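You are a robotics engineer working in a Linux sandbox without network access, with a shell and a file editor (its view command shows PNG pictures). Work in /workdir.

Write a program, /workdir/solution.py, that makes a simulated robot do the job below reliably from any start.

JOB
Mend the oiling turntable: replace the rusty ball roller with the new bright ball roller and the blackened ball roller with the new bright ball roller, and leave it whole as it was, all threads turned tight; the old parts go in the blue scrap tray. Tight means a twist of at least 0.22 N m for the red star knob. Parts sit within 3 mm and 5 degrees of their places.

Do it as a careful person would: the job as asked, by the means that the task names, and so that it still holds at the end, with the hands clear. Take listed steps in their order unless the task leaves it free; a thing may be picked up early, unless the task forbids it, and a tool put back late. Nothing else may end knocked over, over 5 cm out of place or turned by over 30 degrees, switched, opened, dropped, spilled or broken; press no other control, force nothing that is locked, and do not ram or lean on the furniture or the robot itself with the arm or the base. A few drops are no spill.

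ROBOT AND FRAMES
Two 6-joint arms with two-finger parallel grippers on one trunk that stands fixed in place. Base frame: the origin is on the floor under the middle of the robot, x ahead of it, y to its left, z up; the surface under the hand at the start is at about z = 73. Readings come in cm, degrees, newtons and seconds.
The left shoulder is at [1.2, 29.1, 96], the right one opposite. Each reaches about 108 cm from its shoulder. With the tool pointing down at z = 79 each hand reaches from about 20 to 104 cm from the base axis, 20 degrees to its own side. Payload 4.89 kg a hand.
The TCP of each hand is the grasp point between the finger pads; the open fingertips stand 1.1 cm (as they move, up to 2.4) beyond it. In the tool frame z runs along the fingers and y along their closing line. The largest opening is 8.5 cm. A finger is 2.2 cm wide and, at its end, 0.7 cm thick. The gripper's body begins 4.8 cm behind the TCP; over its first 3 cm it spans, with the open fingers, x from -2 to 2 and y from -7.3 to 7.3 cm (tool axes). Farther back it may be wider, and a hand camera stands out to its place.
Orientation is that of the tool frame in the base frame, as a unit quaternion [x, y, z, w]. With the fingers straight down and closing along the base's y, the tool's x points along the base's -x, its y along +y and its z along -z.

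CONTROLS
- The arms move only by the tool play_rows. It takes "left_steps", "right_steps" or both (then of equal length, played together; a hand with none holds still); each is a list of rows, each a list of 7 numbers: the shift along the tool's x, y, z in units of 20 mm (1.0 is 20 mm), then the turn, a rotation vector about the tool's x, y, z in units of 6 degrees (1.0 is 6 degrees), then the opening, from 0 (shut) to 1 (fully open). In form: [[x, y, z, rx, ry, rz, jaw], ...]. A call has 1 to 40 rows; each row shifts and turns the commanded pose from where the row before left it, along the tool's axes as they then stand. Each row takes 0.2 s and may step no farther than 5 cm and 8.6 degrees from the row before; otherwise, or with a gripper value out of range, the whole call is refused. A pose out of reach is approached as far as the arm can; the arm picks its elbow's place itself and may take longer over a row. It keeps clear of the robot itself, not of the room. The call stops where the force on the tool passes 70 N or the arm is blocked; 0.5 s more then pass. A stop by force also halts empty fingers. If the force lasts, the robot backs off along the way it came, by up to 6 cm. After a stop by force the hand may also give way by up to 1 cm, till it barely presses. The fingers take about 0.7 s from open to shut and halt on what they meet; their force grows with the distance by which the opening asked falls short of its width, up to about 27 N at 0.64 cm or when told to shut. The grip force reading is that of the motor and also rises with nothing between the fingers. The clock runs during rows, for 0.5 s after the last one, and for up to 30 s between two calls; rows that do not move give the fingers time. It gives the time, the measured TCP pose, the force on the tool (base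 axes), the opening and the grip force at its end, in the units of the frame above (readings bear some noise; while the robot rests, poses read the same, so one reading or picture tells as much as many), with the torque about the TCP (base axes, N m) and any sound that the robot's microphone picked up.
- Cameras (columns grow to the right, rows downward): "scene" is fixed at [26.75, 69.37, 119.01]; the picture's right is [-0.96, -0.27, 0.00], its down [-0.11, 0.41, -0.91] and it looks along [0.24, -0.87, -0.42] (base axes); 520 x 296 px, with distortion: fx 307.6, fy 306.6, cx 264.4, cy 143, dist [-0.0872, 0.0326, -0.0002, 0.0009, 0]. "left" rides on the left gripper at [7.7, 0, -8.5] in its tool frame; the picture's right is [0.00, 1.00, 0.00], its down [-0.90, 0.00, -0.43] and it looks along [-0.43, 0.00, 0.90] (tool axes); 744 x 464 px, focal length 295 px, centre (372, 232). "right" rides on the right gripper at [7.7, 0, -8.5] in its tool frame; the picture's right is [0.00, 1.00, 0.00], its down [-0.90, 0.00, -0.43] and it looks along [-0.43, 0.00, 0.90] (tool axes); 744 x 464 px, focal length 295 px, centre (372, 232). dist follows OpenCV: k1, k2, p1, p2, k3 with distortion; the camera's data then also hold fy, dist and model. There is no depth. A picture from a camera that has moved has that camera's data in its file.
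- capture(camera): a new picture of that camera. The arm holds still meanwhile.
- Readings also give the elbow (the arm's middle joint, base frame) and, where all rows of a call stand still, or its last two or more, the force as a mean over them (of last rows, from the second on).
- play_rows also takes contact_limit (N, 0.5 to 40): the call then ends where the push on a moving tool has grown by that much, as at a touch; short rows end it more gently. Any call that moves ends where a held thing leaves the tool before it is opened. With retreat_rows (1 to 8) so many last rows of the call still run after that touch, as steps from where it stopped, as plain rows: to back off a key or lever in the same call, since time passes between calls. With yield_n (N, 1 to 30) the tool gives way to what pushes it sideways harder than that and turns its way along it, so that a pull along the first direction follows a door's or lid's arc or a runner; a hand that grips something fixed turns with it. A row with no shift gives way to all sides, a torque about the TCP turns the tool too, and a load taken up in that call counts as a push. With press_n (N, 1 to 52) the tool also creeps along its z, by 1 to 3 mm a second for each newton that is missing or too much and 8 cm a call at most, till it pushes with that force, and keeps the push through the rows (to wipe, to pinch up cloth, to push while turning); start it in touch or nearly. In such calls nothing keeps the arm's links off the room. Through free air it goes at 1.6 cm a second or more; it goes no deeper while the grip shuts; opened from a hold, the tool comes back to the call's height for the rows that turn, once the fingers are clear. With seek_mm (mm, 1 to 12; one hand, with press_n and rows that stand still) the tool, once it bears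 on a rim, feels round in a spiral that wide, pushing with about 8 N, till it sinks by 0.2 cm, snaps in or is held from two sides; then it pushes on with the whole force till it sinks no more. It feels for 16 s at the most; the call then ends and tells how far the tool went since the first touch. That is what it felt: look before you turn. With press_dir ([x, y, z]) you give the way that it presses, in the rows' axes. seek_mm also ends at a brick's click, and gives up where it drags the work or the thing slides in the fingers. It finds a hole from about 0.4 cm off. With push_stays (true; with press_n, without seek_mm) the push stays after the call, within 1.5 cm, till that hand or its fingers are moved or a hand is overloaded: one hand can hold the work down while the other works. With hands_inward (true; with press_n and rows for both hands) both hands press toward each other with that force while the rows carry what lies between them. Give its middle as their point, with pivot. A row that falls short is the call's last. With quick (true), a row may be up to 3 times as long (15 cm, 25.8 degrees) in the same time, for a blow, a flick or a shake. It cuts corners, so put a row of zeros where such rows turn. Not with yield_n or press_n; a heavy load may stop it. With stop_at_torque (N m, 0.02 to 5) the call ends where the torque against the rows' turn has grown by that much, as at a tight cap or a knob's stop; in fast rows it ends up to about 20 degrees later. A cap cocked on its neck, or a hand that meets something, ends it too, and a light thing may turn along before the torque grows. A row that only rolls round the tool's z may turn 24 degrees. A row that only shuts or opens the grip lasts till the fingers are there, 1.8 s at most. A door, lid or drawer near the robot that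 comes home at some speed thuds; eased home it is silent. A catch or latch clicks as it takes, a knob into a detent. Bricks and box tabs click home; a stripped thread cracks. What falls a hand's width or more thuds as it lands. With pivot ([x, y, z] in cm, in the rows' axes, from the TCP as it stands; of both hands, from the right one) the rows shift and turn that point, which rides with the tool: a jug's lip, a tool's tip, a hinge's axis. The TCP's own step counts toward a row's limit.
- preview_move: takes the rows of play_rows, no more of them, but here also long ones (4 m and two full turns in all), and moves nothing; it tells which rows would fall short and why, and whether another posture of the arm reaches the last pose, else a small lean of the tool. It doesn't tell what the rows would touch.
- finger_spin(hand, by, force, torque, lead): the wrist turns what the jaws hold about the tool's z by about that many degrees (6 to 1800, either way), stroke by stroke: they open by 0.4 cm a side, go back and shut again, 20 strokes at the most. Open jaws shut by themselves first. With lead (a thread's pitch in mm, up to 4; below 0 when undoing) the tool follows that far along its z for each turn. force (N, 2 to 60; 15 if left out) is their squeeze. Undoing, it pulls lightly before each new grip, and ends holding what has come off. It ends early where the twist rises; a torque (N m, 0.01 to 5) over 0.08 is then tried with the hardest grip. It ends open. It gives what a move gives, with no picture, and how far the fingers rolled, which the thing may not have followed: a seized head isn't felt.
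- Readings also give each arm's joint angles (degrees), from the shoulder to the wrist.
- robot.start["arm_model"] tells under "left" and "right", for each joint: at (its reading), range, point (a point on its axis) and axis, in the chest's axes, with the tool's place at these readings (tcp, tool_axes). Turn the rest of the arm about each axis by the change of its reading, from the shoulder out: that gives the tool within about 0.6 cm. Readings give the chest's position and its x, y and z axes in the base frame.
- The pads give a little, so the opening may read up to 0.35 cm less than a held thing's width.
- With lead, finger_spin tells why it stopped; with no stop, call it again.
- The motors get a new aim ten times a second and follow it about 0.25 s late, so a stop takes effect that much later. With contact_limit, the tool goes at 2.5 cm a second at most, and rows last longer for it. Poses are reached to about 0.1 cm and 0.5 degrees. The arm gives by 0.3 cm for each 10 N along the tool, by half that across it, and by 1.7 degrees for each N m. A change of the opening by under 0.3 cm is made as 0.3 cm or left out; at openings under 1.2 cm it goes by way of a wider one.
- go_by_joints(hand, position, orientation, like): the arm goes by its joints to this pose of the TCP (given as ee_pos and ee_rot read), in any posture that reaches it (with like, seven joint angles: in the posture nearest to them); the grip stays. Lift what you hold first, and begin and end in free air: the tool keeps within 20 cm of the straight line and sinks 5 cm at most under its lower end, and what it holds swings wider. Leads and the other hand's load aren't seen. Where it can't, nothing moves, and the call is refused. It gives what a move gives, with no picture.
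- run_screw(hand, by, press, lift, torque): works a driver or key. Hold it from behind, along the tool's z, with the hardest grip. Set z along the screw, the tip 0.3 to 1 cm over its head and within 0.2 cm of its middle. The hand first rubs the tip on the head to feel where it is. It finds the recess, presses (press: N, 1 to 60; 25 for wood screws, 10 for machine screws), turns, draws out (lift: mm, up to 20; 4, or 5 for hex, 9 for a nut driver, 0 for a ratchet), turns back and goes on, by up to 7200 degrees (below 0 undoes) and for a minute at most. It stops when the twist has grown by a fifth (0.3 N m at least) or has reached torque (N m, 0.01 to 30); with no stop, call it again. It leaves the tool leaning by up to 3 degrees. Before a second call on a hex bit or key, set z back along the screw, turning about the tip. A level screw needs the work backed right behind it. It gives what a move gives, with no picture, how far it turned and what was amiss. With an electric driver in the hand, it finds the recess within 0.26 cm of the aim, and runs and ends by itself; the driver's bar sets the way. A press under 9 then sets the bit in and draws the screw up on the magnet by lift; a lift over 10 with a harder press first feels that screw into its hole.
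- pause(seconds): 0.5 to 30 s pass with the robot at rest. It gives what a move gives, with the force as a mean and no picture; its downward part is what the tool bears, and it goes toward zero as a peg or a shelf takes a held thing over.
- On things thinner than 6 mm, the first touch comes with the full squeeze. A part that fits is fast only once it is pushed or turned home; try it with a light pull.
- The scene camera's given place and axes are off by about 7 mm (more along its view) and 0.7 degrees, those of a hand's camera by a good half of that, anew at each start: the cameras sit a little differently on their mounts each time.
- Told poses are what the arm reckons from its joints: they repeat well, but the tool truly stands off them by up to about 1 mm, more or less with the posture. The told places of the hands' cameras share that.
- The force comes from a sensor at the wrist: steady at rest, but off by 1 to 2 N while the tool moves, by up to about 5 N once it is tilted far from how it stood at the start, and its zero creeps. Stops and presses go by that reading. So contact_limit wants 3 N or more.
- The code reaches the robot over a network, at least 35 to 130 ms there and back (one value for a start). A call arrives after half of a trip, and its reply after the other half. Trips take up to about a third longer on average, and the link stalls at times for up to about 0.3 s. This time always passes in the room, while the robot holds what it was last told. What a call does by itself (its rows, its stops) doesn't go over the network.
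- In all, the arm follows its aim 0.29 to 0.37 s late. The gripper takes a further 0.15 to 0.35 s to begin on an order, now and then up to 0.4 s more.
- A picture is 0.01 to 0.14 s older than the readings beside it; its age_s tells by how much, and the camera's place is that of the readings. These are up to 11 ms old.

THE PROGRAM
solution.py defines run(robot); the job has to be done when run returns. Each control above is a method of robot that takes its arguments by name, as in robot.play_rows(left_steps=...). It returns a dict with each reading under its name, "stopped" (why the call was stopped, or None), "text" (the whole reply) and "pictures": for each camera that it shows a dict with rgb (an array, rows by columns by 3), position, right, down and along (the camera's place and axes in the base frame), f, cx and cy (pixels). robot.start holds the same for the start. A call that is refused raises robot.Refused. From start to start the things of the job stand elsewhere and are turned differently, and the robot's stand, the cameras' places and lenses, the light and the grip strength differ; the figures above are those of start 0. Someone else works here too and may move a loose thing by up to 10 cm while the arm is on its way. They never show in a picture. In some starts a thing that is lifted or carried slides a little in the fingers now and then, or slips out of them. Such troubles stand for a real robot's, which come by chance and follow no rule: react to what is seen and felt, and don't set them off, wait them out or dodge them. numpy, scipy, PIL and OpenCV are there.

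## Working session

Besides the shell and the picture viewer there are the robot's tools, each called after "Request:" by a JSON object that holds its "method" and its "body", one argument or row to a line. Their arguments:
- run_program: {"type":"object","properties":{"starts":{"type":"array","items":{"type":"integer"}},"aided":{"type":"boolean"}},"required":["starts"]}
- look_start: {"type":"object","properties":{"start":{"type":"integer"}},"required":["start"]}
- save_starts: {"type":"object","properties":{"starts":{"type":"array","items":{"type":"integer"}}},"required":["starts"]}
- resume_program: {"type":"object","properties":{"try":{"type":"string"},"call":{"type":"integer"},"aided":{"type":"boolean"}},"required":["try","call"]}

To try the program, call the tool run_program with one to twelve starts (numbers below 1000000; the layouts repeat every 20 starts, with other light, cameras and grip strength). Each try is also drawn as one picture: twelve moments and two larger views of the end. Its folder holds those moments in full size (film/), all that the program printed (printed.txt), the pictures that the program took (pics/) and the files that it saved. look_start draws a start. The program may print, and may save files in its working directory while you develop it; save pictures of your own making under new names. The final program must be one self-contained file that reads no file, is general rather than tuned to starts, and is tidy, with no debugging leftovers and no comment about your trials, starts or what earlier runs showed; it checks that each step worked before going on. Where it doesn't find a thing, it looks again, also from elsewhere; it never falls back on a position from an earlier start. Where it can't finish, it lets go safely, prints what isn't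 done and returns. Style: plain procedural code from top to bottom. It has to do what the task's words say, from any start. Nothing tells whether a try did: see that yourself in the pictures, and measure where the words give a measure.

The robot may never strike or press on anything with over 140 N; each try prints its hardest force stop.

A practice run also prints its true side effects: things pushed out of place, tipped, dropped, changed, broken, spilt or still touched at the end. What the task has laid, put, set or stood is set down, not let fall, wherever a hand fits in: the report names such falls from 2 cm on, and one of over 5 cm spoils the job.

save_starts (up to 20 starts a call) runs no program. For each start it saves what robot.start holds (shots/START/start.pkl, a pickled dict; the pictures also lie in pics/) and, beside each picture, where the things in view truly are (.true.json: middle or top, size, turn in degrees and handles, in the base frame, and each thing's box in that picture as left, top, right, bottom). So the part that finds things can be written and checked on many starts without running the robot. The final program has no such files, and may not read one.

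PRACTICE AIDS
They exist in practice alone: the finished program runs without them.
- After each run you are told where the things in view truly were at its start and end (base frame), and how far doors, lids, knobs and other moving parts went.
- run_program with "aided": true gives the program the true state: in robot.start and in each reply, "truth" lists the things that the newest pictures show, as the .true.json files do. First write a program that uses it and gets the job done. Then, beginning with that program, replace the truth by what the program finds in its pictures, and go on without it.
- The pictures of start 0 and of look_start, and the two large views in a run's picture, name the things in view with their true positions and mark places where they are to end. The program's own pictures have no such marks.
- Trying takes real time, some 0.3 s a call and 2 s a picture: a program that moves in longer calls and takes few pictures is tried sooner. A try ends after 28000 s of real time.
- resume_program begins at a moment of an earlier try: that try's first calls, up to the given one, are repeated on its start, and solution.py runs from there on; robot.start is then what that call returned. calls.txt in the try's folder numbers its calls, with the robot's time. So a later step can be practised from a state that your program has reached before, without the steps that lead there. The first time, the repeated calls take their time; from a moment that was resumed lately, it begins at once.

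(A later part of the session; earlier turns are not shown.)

Request:
{"method": "run_program", "body": {
  "starts": [200,201,202,203,204,205,206,207,208,209]
}}

```text
start 200: the program ran to its end; ended at 672 s after 440 calls; force stops 0; side effects: none; picture: runs/022_start200/film.png
truly, at the start (base frame, cm): turntable base middle [53.8, -9.4, 77.6], turned -92.0 degrees; bright ball roller middle [35.0, -33.1, 74.4], turned -126.0 degrees; bright ball roller middle [51.5, -15.8, 75.9], turned -92.0 degrees; bright ball roller middle [41.5, -23.1, 74.4], turned 75.0 degrees; turntable disc middle [53.8, -9.4, 80.8], turned -92.0 degrees; brass bush middle [53.8, -9.4, 78.3], turned -92.0 degrees; wide washer middle [53.8, -9.4, 81.1], turned -92.0 degrees; red star knob middle [53.8, -9.4, 82.4], turned -92.0 degrees; wax brush middle [38.5, -39.5, 78.3], turned -90.0 degrees; yellow duster middle [57.0, -46.4, 75.8], its own corners [[54.4, -43.5, 73.9], [57.6, -54.3, 73.7], [56.2, -43.5, 78.1], [58.3, -37.4, 76.5]], 18% lying open; red stain bottle middle [38.5, -46.7, 77.0], turned -90.0 degrees; cork block middle [38.5, -53.9, 76.5], turned -90.0 degrees; black stain bottle middle [31.0, -43.1, 77.0], turned -90.0 degrees; brown wax stick middle [31.0, -50.3, 76.8], turned -90.0 degrees; finishing box middle [56.0, -55.5, 75.0], turned -90.0 degrees; spare roller holder middle [34.9, -21.0, 73.9], turned -93.0 degrees
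truly, at the end (base frame, cm): turntable base middle [53.8, -9.3, 77.6], turned -92.0 degrees; bright ball roller middle [51.4, -15.7, 75.9], turned -92.0 degrees; turntable disc middle [53.7, -9.4, 80.8], turned -92.0 degrees; brass bush middle [53.8, -9.4, 78.3], turned -90.0 degrees; wide washer middle [53.8, -9.4, 81.1], turned -92.0 degrees; red star knob middle [53.8, -9.3, 82.4], turned 30.0 degrees; rusty ball roller middle [37.7, 17.9, 74.8], turned -162.0 degrees; blackened ball roller middle [40.0, 14.0, 74.8], turned -152.0 degrees; turn scrap top [38.9, 15.8, 73.4], turned -61.0 degrees; turntable leaflet middle [80.6, -9.2, 86.3], turned -94.0 degrees; pale drawer middle [33.5, -5.0, 77.4], turned -83.0 degrees; blue scrap tray middle [38.9, 15.8, 74.5], turned -61.0 degrees; spare roller holder middle [34.9, -21.0, 73.9], turned -93.0 degrees; wax brush middle [38.5, -39.5, 78.3], turned -90.0 degrees
The turntable is mended; the knob took a twist of at least 0.30 N m.

start 201: the program ran to its end; ended at 690 s after 457 calls; force stops 0; side effects: none; picture: runs/022_start201/film.png
truly, at the start (base frame, cm): turntable base middle [49.1, -18.5, 77.6], turned -80.0 degrees; bright ball roller middle [28.0, -27.6, 75.0], turned -87.0 degrees; bright ball roller middle [34.4, -38.7, 74.4], turned -47.0 degrees; bright ball roller middle [46.0, -12.5, 75.9], turned -80.0 degrees; turntable disc middle [49.1, -18.5, 80.8], turned -80.0 degrees; brass bush middle [49.1, -18.5, 78.3], turned -80.0 degrees; wide washer middle [49.1, -18.5, 81.1], turned -80.0 degrees; red star knob middle [49.1, -18.5, 82.4], turned -80.0 degrees; turn scrap top [32.0, 12.2, 73.4], turned -66.0 degrees; finishing box leaflet middle [74.4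, -59.5, 86.3], turned -90.0 degrees; yellow duster middle [52.0, -51.4, 75.8], its own corners [[49.4, -48.5, 73.9], [52.6, -59.3, 73.7], [51.2, -48.4, 78.1], [53.3, -42.4, 76.5]], 18% lying open; turntable leaflet middle [72.7, -11.4, 86.3], turned -90.0 degrees; finishing box middle [51.0, -60.5, 75.0], turned -90.0 degrees; blue scrap tray middle [32.0, 12.2, 74.5], turned -66.0 degrees; wax brush middle [33.5, -44.5, 78.3], turned -90.0 degrees; red stain bottle middle [33.5, -51.7, 77.0], turned -90.0 degrees
truly, at the end (base frame, cm): turntable base middle [49.1, -18.5, 77.6], turned -80.0 degrees; bright ball roller middle [45.9, -12.5, 75.9], turned -80.0 degrees; turntable disc middle [49.1, -18.6, 80.8], turned -80.0 degrees; wide washer middle [49.1, -18.5, 81.1], turned -77.0 degrees; red star knob middle [49.1, -18.5, 82.4], turned 44.0 degrees; rusty ball roller middle [31.0, 14.3, 74.8], turned 10.0 degrees; blackened ball roller middle [32.8, 10.3, 74.8], turned -140.0 degrees; turn scrap top [32.0, 12.2, 73.4], turned -66.0 degrees; turntable leaflet middle [72.7, -11.4, 86.3], turned -90.0 degrees; pale drawer middle [28.5, -10.0, 77.4], turned -83.0 degrees; spare roller holder middle [28.1, -30.4, 73.9], turned -87.0 degrees; blue scrap tray middle [32.0, 12.2, 74.5], turned -66.0 degrees; wax brush middle [33.5, -44.5, 78.3], turned -90.0 degrees; yellow duster middle [52.0, -51.4, 75.8], its own corners [[49.4, -48.5, 73.9], [52.6, -59.3, 73.7], [51.2, -48.4, 78.1], [53.3, -42.4, 76.5]], 18% lying open
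The turntable is mended; the knob took a twist of at least 0.30 N m.

start 202: the program ran to its end; ended at 662 s after 440 calls; force stops 0; side effects: none; picture: runs/022_start202/film.png
truly, at the start (base frame, cm): turntable base middle [52.3, -13.8, 77.6], turned -82.0 degrees; bright ball roller middle [32.5, -18.2, 75.0], turned -98.0 degrees; bright ball roller middle [31.7, -23.7, 75.0], turned -98.0 degrees; turntable disc middle [52.3, -13.8, 80.8], turned -82.0 degrees; brass bush middle [52.3, -13.8, 78.3], turned -82.0 degrees; wide washer middle [52.3, -13.8, 81.1], turned -82.0 degrees; red star knob middle [52.3, -13.8, 82.4], turned -82.0 degrees; turn scrap top [41.4, 16.0, 73.4], turned -73.0 degrees; turntable leaflet middle [76.7, -0.1, 86.3], turned -92.0 degrees; finishing box leaflet middle [79.4, -49.5, 86.3], turned -90.0 degrees; yellow duster middle [57.0, -41.4, 75.8], its own corners [[54.4, -38.5, 73.9], [57.6, -49.3, 73.7], [56.2, -38.5, 78.1], [58.3, -32.4, 76.5]], 18% lying open; finishing box middle [56.0, -50.5, 75.0], turned -90.0 degrees; blue scrap tray middle [41.4, 16.0, 74.5], turned -73.0 degrees; wax brush middle [38.5, -34.5, 78.3], turned -90.0 degrees; red stain bottle middle [38.5, -41.7, 77.0], turned -90.0 degrees; cork block middle [38.5, -48.9, 76.5], turned -90.0 degrees
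truly, at the end (base frame, cm): turntable base middle [52.4, -13.8, 77.6], turned -82.0 degrees; turntable disc middle [52.4, -13.9, 80.8], turned -82.0 degrees; wide washer middle [52.4, -13.8, 81.1], turned -79.0 degrees; red star knob middle [52.4, -13.8, 82.4], turned 43.0 degrees; rusty ball roller middle [40.7, 18.2, 74.8], turned -152.0 degrees; blackened ball roller middle [42.1, 13.9, 74.8], turned -151.0 degrees; turn scrap top [41.4, 16.0, 73.4], turned -73.0 degrees; turntable leaflet middle [76.7, -0.1, 86.3], turned -92.0 degrees; pale drawer middle [33.5, 0.0, 77.4], turned -83.0 degrees; spare roller holder middle [32.1, -21.0, 73.9], turned -98.0 degrees; blue scrap tray middle [41.4, 16.0, 74.5], turned -73.0 degrees; wax brush middle [38.5, -34.5, 78.3], turned -90.0 degrees; yellow duster middle [57.0, -41.4, 75.8], its own corners [[54.4, -38.5, 73.9], [57.6, -49.3, 73.7], [56.2, -38.5, 78.1], [58.3, -32.4, 76.5]], 18% lying open; red stain bottle middle [38.5, -41.7, 77.0], turned -90.0 degrees; black stain bottle middle [31.0, -38.1, 77.0], turned -90.0 degrees
The turntable is mended; the knob took a twist of at least 0.30 N m.

start 203: the program ran to its end; ended at 695 s after 448 calls; force stops 0; side effects: none; picture: runs/022_start203/film.png
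truly, at the start (base frame, cm): turntable base middle [55.7, -9.1, 77.6], turned -85.0 degrees; bright ball roller middle [32.0, -35.9, 74.4], turned 171.0 degrees; bright ball roller middle [54.3, -15.7, 75.9], turned -85.0 degrees; bright ball roller middle [38.9, -32.2, 75.0], turned -82.0 degrees; turntable disc middle [55.7, -9.1, 80.8], turned -85.0 degrees; brass bush middle [55.7, -9.1, 78.3], turned -85.0 degrees; wide washer middle [55.7, -9.1, 81.1], turned -85.0 degrees; red star knob middle [55.7, -9.1, 82.4], turned -85.0 degrees; wax brush middle [38.5, -44.5, 78.3], turned -90.0 degrees; yellow duster middle [57.0, -51.4, 75.8], its own corners [[54.4, -48.5, 73.9], [57.6, -59.3, 73.7], [56.2, -48.4, 78.1], [58.3, -42.4, 76.5]], 18% lying open; red stain bottle middle [38.5, -51.7, 77.0], turned -90.0 degrees; spare roller holder middle [38.5, -29.4, 73.9], turned -82.0 degrees; black stain bottle middle [31.0, -48.1, 77.0], turned -90.0 degrees; cork block middle [38.5, -58.9, 76.5], turned -90.0 degrees; finishing box middle [56.0, -60.5, 75.0], turned -90.0 degrees; brown wax stick middle [31.0, -55.3, 76.8], turned -90.0 degrees
truly, at the end (base frame, cm): turntable base middle [55.8, -9.1, 77.6], turned -85.0 degrees; turntable disc middle [55.7, -9.2, 80.8], turned -84.0 degrees; wide washer middle [55.7, -9.1, 81.1], turned -84.0 degrees; red star knob middle [55.8, -9.1, 82.4], turned 39.0 degrees; rusty ball roller middle [33.9, 9.6, 74.8], turned -125.0 degrees; blackened ball roller middle [35.3, 5.4, 74.8], turned -165.0 degrees; turn scrap top [34.7, 7.4, 73.4], turned -71.0 degrees; turntable leaflet middle [78.7, -13.0, 86.3], turned -93.0 degrees; pale drawer middle [33.5, -10.0, 77.4], turned -83.0 degrees; blue scrap tray middle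 [34.7, 7.4, 74.5], turned -71.0 degrees; spare roller holder middle [38.5, -29.4, 73.9], turned -82.0 degrees
The turntable is mended; the knob took a twist of at least 0.30 N m.

start 204: the program ran to its end; ended at 141 s after 130 calls; force stops 13, the hardest at 92 N; side effects: turn disc is still touched; turn nut is still touched; picture: runs/022_start204/film.png
truly, at the start (base frame, cm): turntable base middle [54.6, -24.4, 77.6], turned -82.0 degrees; bright ball roller middle [36.2, -36.7, 74.4], turned -95.0 degrees; bright ball roller middle [35.6, -27.9, 75.0], turned -80.0 degrees; bright ball roller middle [51.6, -18.3, 75.9], turned -82.0 degrees; turntable disc middle [54.6, -24.4, 80.8], turned -82.0 degrees; brass bush middle [54.6, -24.4, 78.3], turned -82.0 degrees; wide washer middle [54.6, -24.4, 81.1], turned -82.0 degrees; red star knob middle [54.6, -24.4, 82.4], turned -82.0 degrees; turn scrap top [44.6, 3.3, 73.4], turned -146.0 degrees; wax brush middle [38.5, -44.5, 78.3], turned -90.0 degrees; yellow duster middle [57.0, -51.4, 75.8], its own corners [[54.4, -48.5, 73.9], [57.6, -59.3, 73.7], [56.2, -48.4, 78.1], [58.3, -42.4, 76.5]], 18% lying open; red stain bottle middle [38.5, -51.7, 77.0], turned -90.0 degrees; cork block middle [38.5, -58.9, 76.5], turned -90.0 degrees; black stain bottle middle [31.0, -48.1, 77.0], turned -90.0 degrees; yellow oil bottle middle [38.5, -66.1, 77.8], turned -90.0 degrees; finishing box middle [56.0, -60.5, 75.0], turned -90.0 degrees
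truly, at the end (base frame, cm): turntable base middle [45.5, -11.0, 77.6], turned 153.0 degrees; bright ball roller middle [36.2, -36.7, 74.4], turned -95.0 degrees; bright ball roller middle [35.6, -27.9, 75.0], turned -80.0 degrees; turntable disc middle [45.6, -11.1, 80.8], turned 153.0 degrees; brass bush middle [45.5, -11.0, 78.3], turned 154.0 degrees; wide washer middle [45.5, -11.0, 81.1], turned 154.0 degrees; red star knob middle [45.5, -11.0, 82.5], turned 78.0 degrees; turn scrap top [43.2, 5.3, 73.4], turned -150.0 degrees; pale drawer middle [32.9, -10.1, 77.4], turned -87.0 degrees; blue scrap tray middle [43.2, 5.3, 74.5], turned -150.0 degrees; spare roller holder middle [35.1, -25.1, 73.9], turned -80.0 degrees; turntable leaflet middle [78.6, -10.1, 86.3], turned -94.0 degrees; wax brush middle [38.5, -44.5, 78.3], turned -90.0 degrees; black stain bottle middle [31.0, -48.1, 77.0], turned -90.0 degrees; red stain bottle middle [38.5, -51.7, 77.0], turned -90.0 degrees; yellow duster middle [57.0, -51.4, 75.8], its own corners [[54.4, -48.5, 73.9], [57.6, -59.3, 73.7], [56.2, -48.4, 78.1], [58.3, -42.4, 76.5]], 18% lying open
Trying again: the hand did not get where it was sent.
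Trying again: the hand did not get where it was sent.
Trying again: the hand did not get where it was sent.
Trying again: the hand did not get where it was sent.
Trying again: the hand did not get where it was sent.
Trying again: the hand did not get where it was sent.
Trying again: the hand did not get where it was sent.
Trying again: the hand did not get where it was sent.
Trying again: the hand did not get where it was sent.
Trying again: the hand did not get where it was sent.
Trying again: the hand did not get where it was sent.
Trying again: the hand did not get where it was sent.
Stopped because the knob could not be brought to its place. Not done: take off the knob; take off the washer; take off the disc; find the worn rollers; replace the rusty roller; replace the blackened roller; put back the disc; put back the washer; screw the knob tight.
The hand could not be cleared because the hand did not get where it was sent.

start 205: the program ran to its end; ended at 679 s after 450 calls; force stops 0; side effects: none; picture: runs/022_start205/film.png
truly, at the start (base frame, cm): turntable base middle [50.8, -12.0, 77.6], turned -86.0 degrees; bright ball roller middle [34.4, -19.0, 74.4], turned -9.0 degrees; bright ball roller middle [34.8, -11.0, 74.4], turned -142.0 degrees; turntable disc middle [50.8, -12.0, 80.8], turned -86.0 degrees; brass bush middle [50.8, -12.0, 78.3], turned -86.0 degrees; wide washer middle [50.8, -12.0, 81.1], turned -86.0 degrees; red star knob middle [50.8, -12.0, 82.4], turned -86.0 degrees; turn scrap top [34.8, 26.9, 73.4], turned -65.0 degrees; yellow duster middle [52.0, -36.4, 75.8], its own corners [[49.4, -33.5, 73.9], [52.6, -44.3, 73.7], [51.2, -33.5, 78.1], [53.3, -27.4, 76.5]], 18% lying open; turntable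 leaflet middle [74.2, 2.3, 86.3], turned -93.0 degrees; finishing box leaflet middle [74.4, -44.5, 86.3], turned -90.0 degrees; wax brush middle [33.5, -29.5, 78.3], turned -90.0 degrees; red stain bottle middle [33.5, -36.7, 77.0], turned -90.0 degrees; pale drawer middle [28.5, 5.0, 77.4], turned -83.0 degrees; blue scrap tray middle [34.8, 26.9, 74.5], turned -65.0 degrees; finishing box middle [51.0, -45.5, 75.0], turned -90.0 degrees
truly, at the end (base frame, cm): turntable base middle [50.9, -11.9, 77.6], turned -86.0 degrees; turntable disc middle [50.9, -11.9, 80.8], turned -86.0 degrees; brass bush middle [50.9, -12.0, 78.3], turned -86.0 degrees; wide washer middle [50.9, -11.9, 81.1], turned -85.0 degrees; red star knob middle [50.9, -11.9, 82.4], turned 40.0 degrees; rusty ball roller middle [33.7, 29.0, 74.8], turned -146.0 degrees; blackened ball roller middle [35.7, 25.0, 74.8], turned -166.0 degrees; turn scrap top [34.8, 26.9, 73.4], turned -65.0 degrees; turntable leaflet middle [74.2, 2.3, 86.3], turned -93.0 degrees; pale drawer middle [28.5, 5.0, 77.4], turned -83.0 degrees; wax brush middle [33.5, -29.5, 78.3], turned -90.0 degrees; spare roller holder middle [27.9, -19.2, 73.9], turned -84.0 degrees; yellow duster middle [52.0, -36.4, 75.8], its own corners [[49.4, -33.5, 73.9], [52.6, -44.3, 73.7], [51.2, -33.5, 78.1], [53.3, -27.4, 76.5]], 18% lying open; red stain bottle middle [33.5, -36.7, 77.0], turned -90.0 degrees; black stain bottle middle [26.0, -33.1, 77.0], turned -90.0 degrees; blue scrap tray middle [34.8, 26.9, 74.5], turned -65.0 degrees
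The turntable is mended; the knob took a twist of at least 0.30 N m.

start 206: the program ran to its end; ended at 742 s after 471 calls; force stops 0; side effects: none; picture: runs/022_start206/film.png
truly, at the start (base frame, cm): turntable base middle [46.8, -24.3, 77.6], turned -96.0 degrees; bright ball roller middle [30.6, -26.1, 75.0], turned -98.0 degrees; bright ball roller middle [44.0, -30.5, 75.9], turned -96.0 degrees; bright ball roller middle [29.9, -31.6, 75.0], turned -98.0 degrees; turntable disc middle [46.8, -24.3, 80.8], turned -96.0 degrees; brass bush middle [46.8, -24.3, 78.3], turned -96.0 degrees; wide washer middle [46.8, -24.3, 81.1], turned -96.0 degrees; red star knob middle [46.8, -24.3, 82.4], turned -96.0 degrees; turntable leaflet middle [74.2, -13.5, 86.3], turned -95.0 degrees; yellow duster middle [52.0, -51.4, 75.8], its own corners [[49.4, -48.5, 73.9], [52.6, -59.3, 73.7], [51.2, -48.4, 78.1], [53.3, -42.4, 76.5]], 18% lying open; finishing box middle [51.0, -60.5, 75.0], turned -90.0 degrees; yellow oil bottle middle [33.5, -66.1, 77.8], turned -90.0 degrees; cork block middle [33.5, -58.9, 76.5], turned -90.0 degrees; red stain bottle middle [33.5, -51.7, 77.0], turned -90.0 degrees; wax brush middle [33.5, -44.5, 78.3], turned -90.0 degrees; orange wax stick middle [33.5, -73.3, 76.8], turned -90.0 degrees
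truly, at the end (base frame, cm): turntable base middle [46.9, -24.1, 77.6], turned -98.0 degrees; bright ball roller middle [43.8, -30.2, 75.9], turned -97.0 degrees; bright ball roller middle [51.7, -28.9, 75.9], turned -101.0 degrees; turntable disc middle [46.8, -24.1, 80.8], turned -94.0 degrees; brass bush middle [46.8, -24.1, 78.3], turned -91.0 degrees; wide washer middle [46.8, -24.1, 81.1], turned -101.0 degrees; red star knob middle [46.9, -24.1, 82.4], turned 2.0 degrees; rusty ball roller middle [32.5, 13.2, 74.8], turned 179.0 degrees; blackened ball roller middle [33.5, 9.0, 74.8], turned -176.0 degrees; turn scrap top [33.0, 11.0, 73.4], turned -76.0 degrees; turntable leaflet middle [74.2, -13.5, 86.3], turned -95.0 degrees; pale drawer middle [28.5, -10.0, 77.4], turned -83.0 degrees; spare roller holder middle [30.3, -28.8, 73.9], turned -98.0 degrees; wax brush middle [33.5, -44.5, 78.3], turned -90.0 degrees; yellow duster middle [52.0, -51.4, 75.8], its own corners [[49.4, -48.5, 73.9], [52.6, -59.3, 73.7], [51.2, -48.4, 78.1], [53.3, -42.4, 76.5]], 18% lying open; blue scrap tray middle [33.0, 11.0, 74.5], turned -76.0 degrees
Trying again: the disc left the fingers.
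The turntable is mended; the knob took a twist of at least 0.30 N m.

start 207: the program ran to its end; ended at 737 s after 484 calls; force stops 0; side effects: none; picture: runs/022_start207/film.png
truly, at the start (base frame, cm): turntable base middle [49.2, -10.7, 77.6], turned -77.0 degrees; bright ball roller middle [27.5, -25.2, 74.4], turned -88.0 degrees; bright ball roller middle [45.7, -4.9, 75.9], turned -77.0 degrees; turntable disc middle [49.2, -10.7, 80.8], turned -77.0 degrees; brass bush middle [49.2, -10.7, 78.3], turned -77.0 degrees; wide washer middle [49.2, -10.7, 81.1], turned -77.0 degrees; red star knob middle [49.2, -10.7, 82.4], turned -77.0 degrees; turn scrap top [29.1, 18.6, 73.4], turned -115.0 degrees; finishing box leaflet middle [74.4, -49.5, 86.3], turned -90.0 degrees; yellow duster middle [52.0, -41.4, 75.8], its own corners [[49.4, -38.5, 73.9], [52.6, -49.3, 73.7], [51.2, -38.5, 78.1], [53.3, -32.4, 76.5]], 18% lying open; finishing box middle [51.0, -50.5, 75.0], turned -90.0 degrees; turntable leaflet middle [72.5, -4.5, 86.3], turned -90.0 degrees; wax brush middle [33.5, -34.5, 78.3], turned -90.0 degrees; red stain bottle middle [33.5, -41.7, 77.0], turned -90.0 degrees; blue scrap tray middle [29.1, 18.6, 74.5], turned -115.0 degrees; cork block middle [33.5, -48.9, 76.5], turned -90.0 degrees
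truly, at the end (base frame, cm): turntable base middle [49.2, -10.8, 77.6], turned -77.0 degrees; bright ball roller middle [45.7, -5.0, 75.9], turned -77.0 degrees; turntable disc middle [49.3, -10.9, 80.8], turned -78.0 degrees; wide washer middle [49.3, -10.8, 81.1], turned -75.0 degrees; red star knob middle [49.2, -10.8, 82.4], turned 46.0 degrees; rusty ball roller middle [30.1, 20.6, 74.8], turned 112.0 degrees; blackened ball roller middle [28.3, 16.6, 74.8], turned 113.0 degrees; turn scrap top [29.1, 18.6, 73.4], turned -115.0 degrees; turntable leaflet middle [72.5, -4.5, 86.3], turned -90.0 degrees; pale drawer middle [28.5, 0.0, 77.4], turned -83.0 degrees; spare roller holder middle [30.1, -17.9, 73.9], turned -84.0 degrees; wax brush middle [33.5, -34.5, 78.3], turned -90.0 degrees; blue scrap tray middle [29.1, 18.6, 74.5], turned -115.0 degrees; yellow duster middle [52.0, -41.4, 75.8], its own corners [[49.4, -38.5, 73.9], [52.6, -49.3, 73.7], [51.2, -38.5, 78.1], [53.3, -32.4, 76.5]], 18% lying open
Trying again: the second new roller left the fingers.
Trying again: the disc left the fingers.
The turntable is mended; the knob took a twist of at least 0.30 N m.

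start 208: the program ran to its end; ended at 690 s after 445 calls; force stops 0; side effects: none; picture: runs/022_start208/film.png
truly, at the start (base frame, cm): turntable base middle [48.9, 1.3, 77.6], turned -102.0 degrees; bright ball roller middle [31.5, -13.8, 75.0], turned -86.0 degrees; bright ball roller middle [45.6, -4.6, 75.9], turned -102.0 degrees; bright ball roller middle [31.9, -19.4, 75.0], turned -86.0 degrees; turntable disc middle [48.9, 1.3, 80.8], turned -102.0 degrees; brass bush middle [48.9, 1.3, 78.3], turned -102.0 degrees; wide washer middle [48.9, 1.3, 81.1], turned -102.0 degrees; red star knob middle [48.9, 1.3, 82.4], turned -102.0 degrees; turn scrap top [37.1, 22.9, 73.4], turned -114.0 degrees; turntable leaflet middle [74.5, 5.6, 86.3], turned -86.0 degrees; yellow duster middle [52.0, -36.4, 75.8], its own corners [[49.4, -33.5, 73.9], [52.6, -44.3, 73.7], [51.2, -33.5, 78.1], [53.3, -27.4, 76.5]], 18% lying open; wax brush middle [33.5, -29.5, 78.3], turned -90.0 degrees; spare roller holder middle [31.7, -16.6, 73.9], turned -86.0 degrees; blue scrap tray middle [37.1, 22.9, 74.5], turned -114.0 degrees; finishing box leaflet middle [74.4, -44.5, 86.3], turned -90.0 degrees
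truly, at the end (base frame, cm): turntable base middle [48.8, 1.2, 77.6], turned -102.0 degrees; bright ball roller middle [45.4, -4.7, 75.9], turned -102.0 degrees; turntable disc middle [48.7, 1.2, 80.8], turned -103.0 degrees; brass bush middle [48.8, 1.2, 78.3], turned -102.0 degrees; wide washer middle [48.8, 1.2, 81.1], turned -108.0 degrees; red star knob middle [48.8, 1.2, 82.4], turned 23.0 degrees; rusty ball roller middle [38.0, 24.9, 74.8], turned -31.0 degrees; blackened ball roller middle [36.2, 20.9, 74.8], turned -31.0 degrees; turn scrap top [37.1, 22.9, 73.4], turned -114.0 degrees; turntable leaflet middle [74.5, 5.6, 86.3], turned -86.0 degrees; pale drawer middle [28.5, 5.0, 77.4], turned -83.0 degrees; blue scrap tray middle [37.1, 22.9, 74.5], turned -114.0 degrees; spare roller holder middle [31.7, -16.6, 73.9], turned -86.0 degrees; wax brush middle [33.5, -29.5, 78.3], turned -90.0 degrees
The turntable is mended; the knob took a twist of at least 0.30 N m.

start 209: the program ran to its end; ended at 666 s after 440 calls; force stops 0; side effects: none; picture: runs/022_start209/film.png
truly, at the start (base frame, cm): turntable base middle [53.6, -10.5, 77.6], turned -84.0 degrees; bright ball roller middle [37.2, -27.3, 75.0], turned -77.0 degrees; bright ball roller middle [52.2, -17.2, 75.9], turned -84.0 degrees; bright ball roller middle [31.6, -30.4, 74.4], turned -45.0 degrees; turntable disc middle [53.6, -10.5, 80.8], turned -84.0 degrees; brass bush middle [53.6, -10.5, 78.3], turned -84.0 degrees; wide washer middle [53.6, -10.5, 81.1], turned -84.0 degrees; red star knob middle [53.6, -10.5, 82.4], turned -84.0 degrees; turn scrap top [40.7, 18.3, 73.4], turned -100.0 degrees; finishing box leaflet middle [79.4, -54.5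, 86.3], turned -90.0 degrees; yellow duster middle [57.0, -46.4, 75.8], its own corners [[54.4, -43.5, 73.9], [57.6, -54.3, 73.7], [56.2, -43.5, 78.1], [58.3, -37.4, 76.5]], 18% lying open; turntable leaflet middle [75.8, -9.7, 86.3], turned -90.0 degrees; finishing box middle [56.0, -55.5, 75.0], turned -90.0 degrees; wax brush middle [38.5, -39.5, 78.3], turned -90.0 degrees; blue scrap tray middle [40.7, 18.3, 74.5], turned -100.0 degrees; red stain bottle middle [38.5, -46.7, 77.0], turned -90.0 degrees
truly, at the end (base frame, cm): turntable base middle [53.7, -10.6, 77.6], turned -85.0 degrees; bright ball roller middle [52.2, -17.2, 75.9], turned -85.0 degrees; turntable disc middle [53.7, -10.7, 80.8], turned -85.0 degrees; wide washer middle [53.7, -10.7, 81.1], turned -124.0 degrees; red star knob middle [53.7, -10.6, 82.4], turned 38.0 degrees; rusty ball roller middle [41.0, 20.5, 74.8], turned -34.0 degrees; blackened ball roller middle [40.3, 16.1, 74.8], turned -14.0 degrees; turn scrap top [40.7, 18.3, 73.4], turned -100.0 degrees; turntable leaflet middle [75.8, -9.7, 86.3], turned -90.0 degrees; pale drawer middle [33.5, -5.0, 77.4], turned -83.0 degrees; blue scrap tray middle [40.7, 18.3, 74.5], turned -100.0 degrees; spare roller holder middle [37.8, -30.0, 73.9], turned -77.0 degrees; wax brush middle [38.5, -39.5, 78.3], turned -90.0 degrees
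The turntable is mended; the knob took a twist of at least 0.30 N m.
```

```bash
cd /workdir && cut -c1-260 runs/022_start204/log.txt | head -60
```

```text
   0.0 #0 ===== find the things of the job real 0
  21.1 #18 turntable [ 54.6 -24.8   0. ] 0.35 grey [ 5.47 -0.02  0.01]
  38.5 #38 mount [ 0.31 -0.08 -0.81] [ 0.15  0.75 -0.25] stud [ 54.56 -24.44   0.  ] disc [ 0.01 -0.03] bench 73.0 share 0.85 T -
  50.2 #44 mount [ 0.31 -0.02 -0.93] [ 0.16  0.75 -0.24] stud [ 54.56 -24.44   0.  ] disc [ 0.01 -0.03] bench 73.13 share 0.84 T -
  50.2 #44 tray [44.6  3.3] [12.65  9.71] 33.69 T -
  50.2 #44    spot first new roller [ 35.5  -27.85   0.6 ] score 0.52
  50.2 #44    spot second new roller [ 36.1 -36.7   0. ] score 0.51
  50.2 #44 ===== take off the knob real 93
  50.2 #44 spot disc [59.6 17.2] free 12.17
  59.5 #49    spot knob [ 54.64 -24.44   8.  ] score 0.49
  59.5 #49 FOUND knob [ 54.56 -24.47   8.29]  T -
  66.3 #53    measure (0.43, 2.1) [ 54.6  -24.43   8.3 ] moved [ 0.03  0.02 -0.  ] score 0.95 share 0.98
  69.0 #55 closed knob p [ 54.58 -24.44  10.92] F [0.0, 0.0, 0.1] Tz 0.01 gap 4.01 gf 32.4 J7 -165.1 
  71.4 #56 broke p [ 54.58 -24.44  10.94] F [-1.4, 1.6, 7.4] Tz -0.03 gap 4.01 gf 32.5 J7 -117.3 
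  74.5 #57 undone p [ 54.58 -24.45  11.06] F [-1.3, 1.5, 7.4] Tz -0.03 gap 4.01 gf 32.4 J7 165.2 
  76.7 #58 pull False p [ 54.59 -24.46  11.06] F [0.0, 0.2, 0.0] Tz 0.01 gap 4.01 gf 32.8 J7 165.3 
  76.7 #59 HOLD knob score 0.91 fixed [0.01 0.03 0.  ] 1.0 loose [ 0.33  0.   -0.2 ] 4.43 1.0 offset [-0.01  0.    2.65] T - 
  76.7 #59 spot knob [54.4 -7.2] free 7.6
  78.7 #61 carried knob p [ 54.61 -24.49  12.91] F [0.1, 0.1, -12.7] Tz -0.01 gap 4.01 gf 32.4 J7 164.8 
  84.4 #64 carried knob p [54.46 -7.2  14.93] F [0.0, -0.2, -12.6] Tz 0.0 gap 4.01 gf 32.0 J7 34.2 
  84.4 #65 attitude knob 0.0 0.0 room 2.28
  85.3 #67 HOLD knob score 0.94 fixed [-0.01 -0.01 -0.  ] 1.0 loose [-0.1  -0.01  0.22] 1.92 1.0 offset [-0.03 -0.01  2.65] T - 
  87.7 #68 STOP stopped in row 8 (left hand): the force on the tool passed its limit at 84 N (the readings are from after the stop); the commanded pose is now the measured one p [54.88 -7.45  9.17] F [-0.3, 0.9, -3.7] Tz 0.08 gap 3.95 gf 31.3 J7 34.0 stopped i
  88.6 #69 SHORT [54.37 -7.19  4.65] clock: 88.6 | left_ee_pos: [54.87, -7.45, 82.3] | left_ee_rot: [0.003, 1.0, -0.003, 0.008] | left_force: [0.6, -0.5, -10.2] | left_torque: [-0.05, -0.06, 0.0] | left_finger_gap: 3.95 | left_gripper_force: 31.7 | left_joint 
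  88.6 #69 MISHAP the hand did not get where it was sent p [54.87 -7.45  9.17] F [0.6, -0.5, -10.2] Tz 0.0 gap 3.95 gf 31.7 J7 34.0 stopped in row 1 (left hand): the force on the tool changed by as much
  88.6 #69 spot knob [ 45.6 -11.2] free 6.11
  90.5 #70 carried knob p [ 45.6  -11.18   9.23] F [0.7, 0.4, -9.9] Tz 0.03 gap 3.95 gf 31.3 J7 41.4 
  90.5 #71 attitude knob -50.0 0.0 room 2.9
  94.3 #74 STOP stopped in row 5 (left hand): the force on the tool passed its limit at 88 N (the readings are from after the stop); the commanded pose is now the measured one p [ 45.84 -11.41   9.16] F [1.3, 0.3, -5.4] Tz -0.03 gap 3.95 gf 31.6 J7 -8.5 stoppe
  95.2 #75 SHORT [ 45.59 -11.17   4.65] clock: 95.2 | left_ee_pos: [45.84, -11.41, 82.3] | left_ee_rot: [0.423, 0.906, -0.005, 0.006] | left_force: [0.3, -0.3, -7.9] | left_torque: [-0.07, -0.03, -0.02] | left_finger_gap: 3.95 | left_gripper_force: 32.2 | left
  95.2 #75 MISHAP the hand did not get where it was sent p [ 45.84 -11.41   9.17] F [0.3, -0.3, -7.9] Tz -0.02 gap 3.95 gf 32.2 J7 -8.5 stopped in row 1 (left hand): the force on the tool changed by as much
  95.2 #75 spot knob [ 45.6 -11.2] free 6.11
  96.1 #76 carried knob p [ 45.52 -11.13   9.18] F [0.9, -0.5, -9.2] Tz 0.08 gap 3.95 gf 31.3 J7 -8.2 
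  96.1 #77 attitude knob -50.0 0.0 room 2.9
  98.5 #79 STOP stopped in row 5 (left hand): the force on the tool passed its limit at 92 N (the readings are from after the stop); the commanded pose is now the measured one p [ 45.76 -11.21   9.15] F [2.0, -0.9, -7.9] Tz -0.02 gap 3.95 gf 32.2 J7 -8.7 stopp
  99.5 #80 SHORT [ 45.59 -11.17   4.65] clock: 99.5 | left_ee_pos: [45.76, -11.21, 82.28] | left_ee_rot: [0.424, 0.906, -0.003, 0.002] | left_force: [0.2, -0.4, -8.3] | left_torque: [-0.09, -0.05, 0.0] | left_finger_gap: 3.95 | left_gripper_force: 31.3 | left_
  99.5 #80 MISHAP the hand did not get where it was sent p [ 45.76 -11.21   9.15] F [0.2, -0.4, -8.3] Tz 0.0 gap 3.95 gf 31.3 J7 -8.7 stopped in row 2 (left hand): the force on the tool changed by as much
  99.5 #80 spot knob [ 45.6 -11.2] free 6.11
 100.3 #81 carried knob p [ 45.55 -11.15   9.18] F [1.1, 1.2, -9.2] Tz 0.08 gap 3.95 gf 31.5 J7 -8.2 
 100.3 #82 attitude knob -50.0 0.0 room 2.9
 102.8 #84 STOP stopped in row 5 (left hand): the force on the tool passed its limit at 89 N (the readings are from after the stop); the commanded pose is now the measured one p [ 45.72 -11.23   9.16] F [2.1, 0.3, -6.4] Tz 0.02 gap 3.95 gf 31.3 J7 -8.7 stopped
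 103.9 #85 SHORT [ 45.59 -11.17   4.65] clock: 103.9 | left_ee_pos: [45.72, -11.23, 82.29] | left_ee_rot: [0.424, 0.906, -0.003, 0.002] | left_force: [0.9, -0.5, -8.3] | left_torque: [-0.09, -0.01, -0.06] | left_finger_gap: 3.95 | left_gripper_force: 31.2 | le
 103.9 #85 MISHAP the hand did not get where it was sent p [ 45.72 -11.23   9.16] F [0.9, -0.5, -8.3] Tz -0.06 gap 3.95 gf 31.2 J7 -8.7 stopped in row 2 (left hand): the force on the tool changed by as much
 103.9 #85 spot knob [ 45.6 -11.2] free 6.11
 104.7 #86 carried knob p [ 45.62 -11.2    9.16] F [1.0, 0.0, -9.7] Tz 0.03 gap 3.95 gf 31.0 J7 -8.1 
 104.7 #87 attitude knob -50.0 0.0 room 2.9
 107.1 #89 STOP stopped in row 5 (left hand): the force on the tool passed its limit at 88 N (the readings are from after the stop); the commanded pose is now the measured one p [ 45.69 -11.27   9.14] F [1.4, 0.6, -6.2] Tz 0.0 gap 3.95 gf 31.6 J7 -8.7 stopped 
 108.0 #90 SHORT [ 45.59 -11.17   4.65] clock: 108.0 | left_ee_pos: [45.69, -11.27, 82.28] | left_ee_rot: [0.425, 0.905, -0.002, 0.002] | left_force: [0.5, -0.5, -8.1] | left_torque: [-0.07, -0.02, -0.02] | left_finger_gap: 3.95 | left_gripper_force: 31.2 | le
 108.0 #90 MISHAP the hand did not get where it was sent p [ 45.69 -11.27   9.15] F [0.5, -0.5, -8.1] Tz -0.02 gap 3.95 gf 31.2 J7 -8.7 stopped in row 1 (left hand): the force on the tool changed by as much
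 108.0 #90 spot knob [ 45.6 -11.2] free 6.11
 108.9 #91 carried knob p [ 45.6  -11.19   9.15] F [0.7, -0.5, -9.4] Tz -0.05 gap 3.95 gf 31.2 J7 -8.2 
 108.9 #92 attitude knob -50.0 0.0 room 2.9
 111.2 #94 STOP stopped in row 5 (left hand): the force on the tool passed its limit at 92 N (the readings are from after the stop); the commanded pose is now the measured one p [ 45.77 -11.23   9.14] F [1.1, -1.0, -5.7] Tz -0.01 gap 3.95 gf 31.4 J7 -8.8 stopp
 112.2 #95 SHORT [ 45.59 -11.17   4.65] clock: 112.2 | left_ee_pos: [45.77, -11.23, 82.28] | left_ee_rot: [0.426, 0.905, -0.002, 0.001] | left_force: [0.4, -0.5, -7.8] | left_torque: [-0.06, -0.02, 0.03] | left_finger_gap: 3.95 | left_gripper_force: 31.2 | lef
 112.2 #95 MISHAP the hand did not get where it was sent p [ 45.77 -11.23   9.15] F [0.4, -0.5, -7.8] Tz 0.03 gap 3.95 gf 31.2 J7 -8.8 stopped in row 1 (left hand): the force on the tool changed by as much
 112.2 #95 spot knob [ 45.6 -11.2] free 6.11
 113.1 #96 carried knob p [ 45.56 -11.19   9.14] F [0.5, 0.4, -9.3] Tz 0.0 gap 3.95 gf 31.3 J7 -8.2 
 113.1 #97 attitude knob -50.0 0.0 room 2.9
 115.3 #99 STOP stopped in row 4 (left hand): the force on the tool passed its limit at 91 N (the readings are from after the stop); the commanded pose is now the measured one p [ 45.78 -11.24   9.16] F [2.0, -0.1, -10.9] Tz -0.08 gap 3.95 gf 31.6 J7 -8.7 stop
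 116.0 #100 SHORT [ 45.59 -11.17   4.65] clock: 116.0 | left_ee_pos: [45.76, -11.25, 82.29] | left_ee_rot: [0.425, 0.905, -0.003, 0.002] | left_force: [0.4, 0.0, -8.8] | left_torque: [-0.03, 0.01, -0.04] | left_finger_gap: 3.95 | left_gripper_force: 31.0 | lef
```

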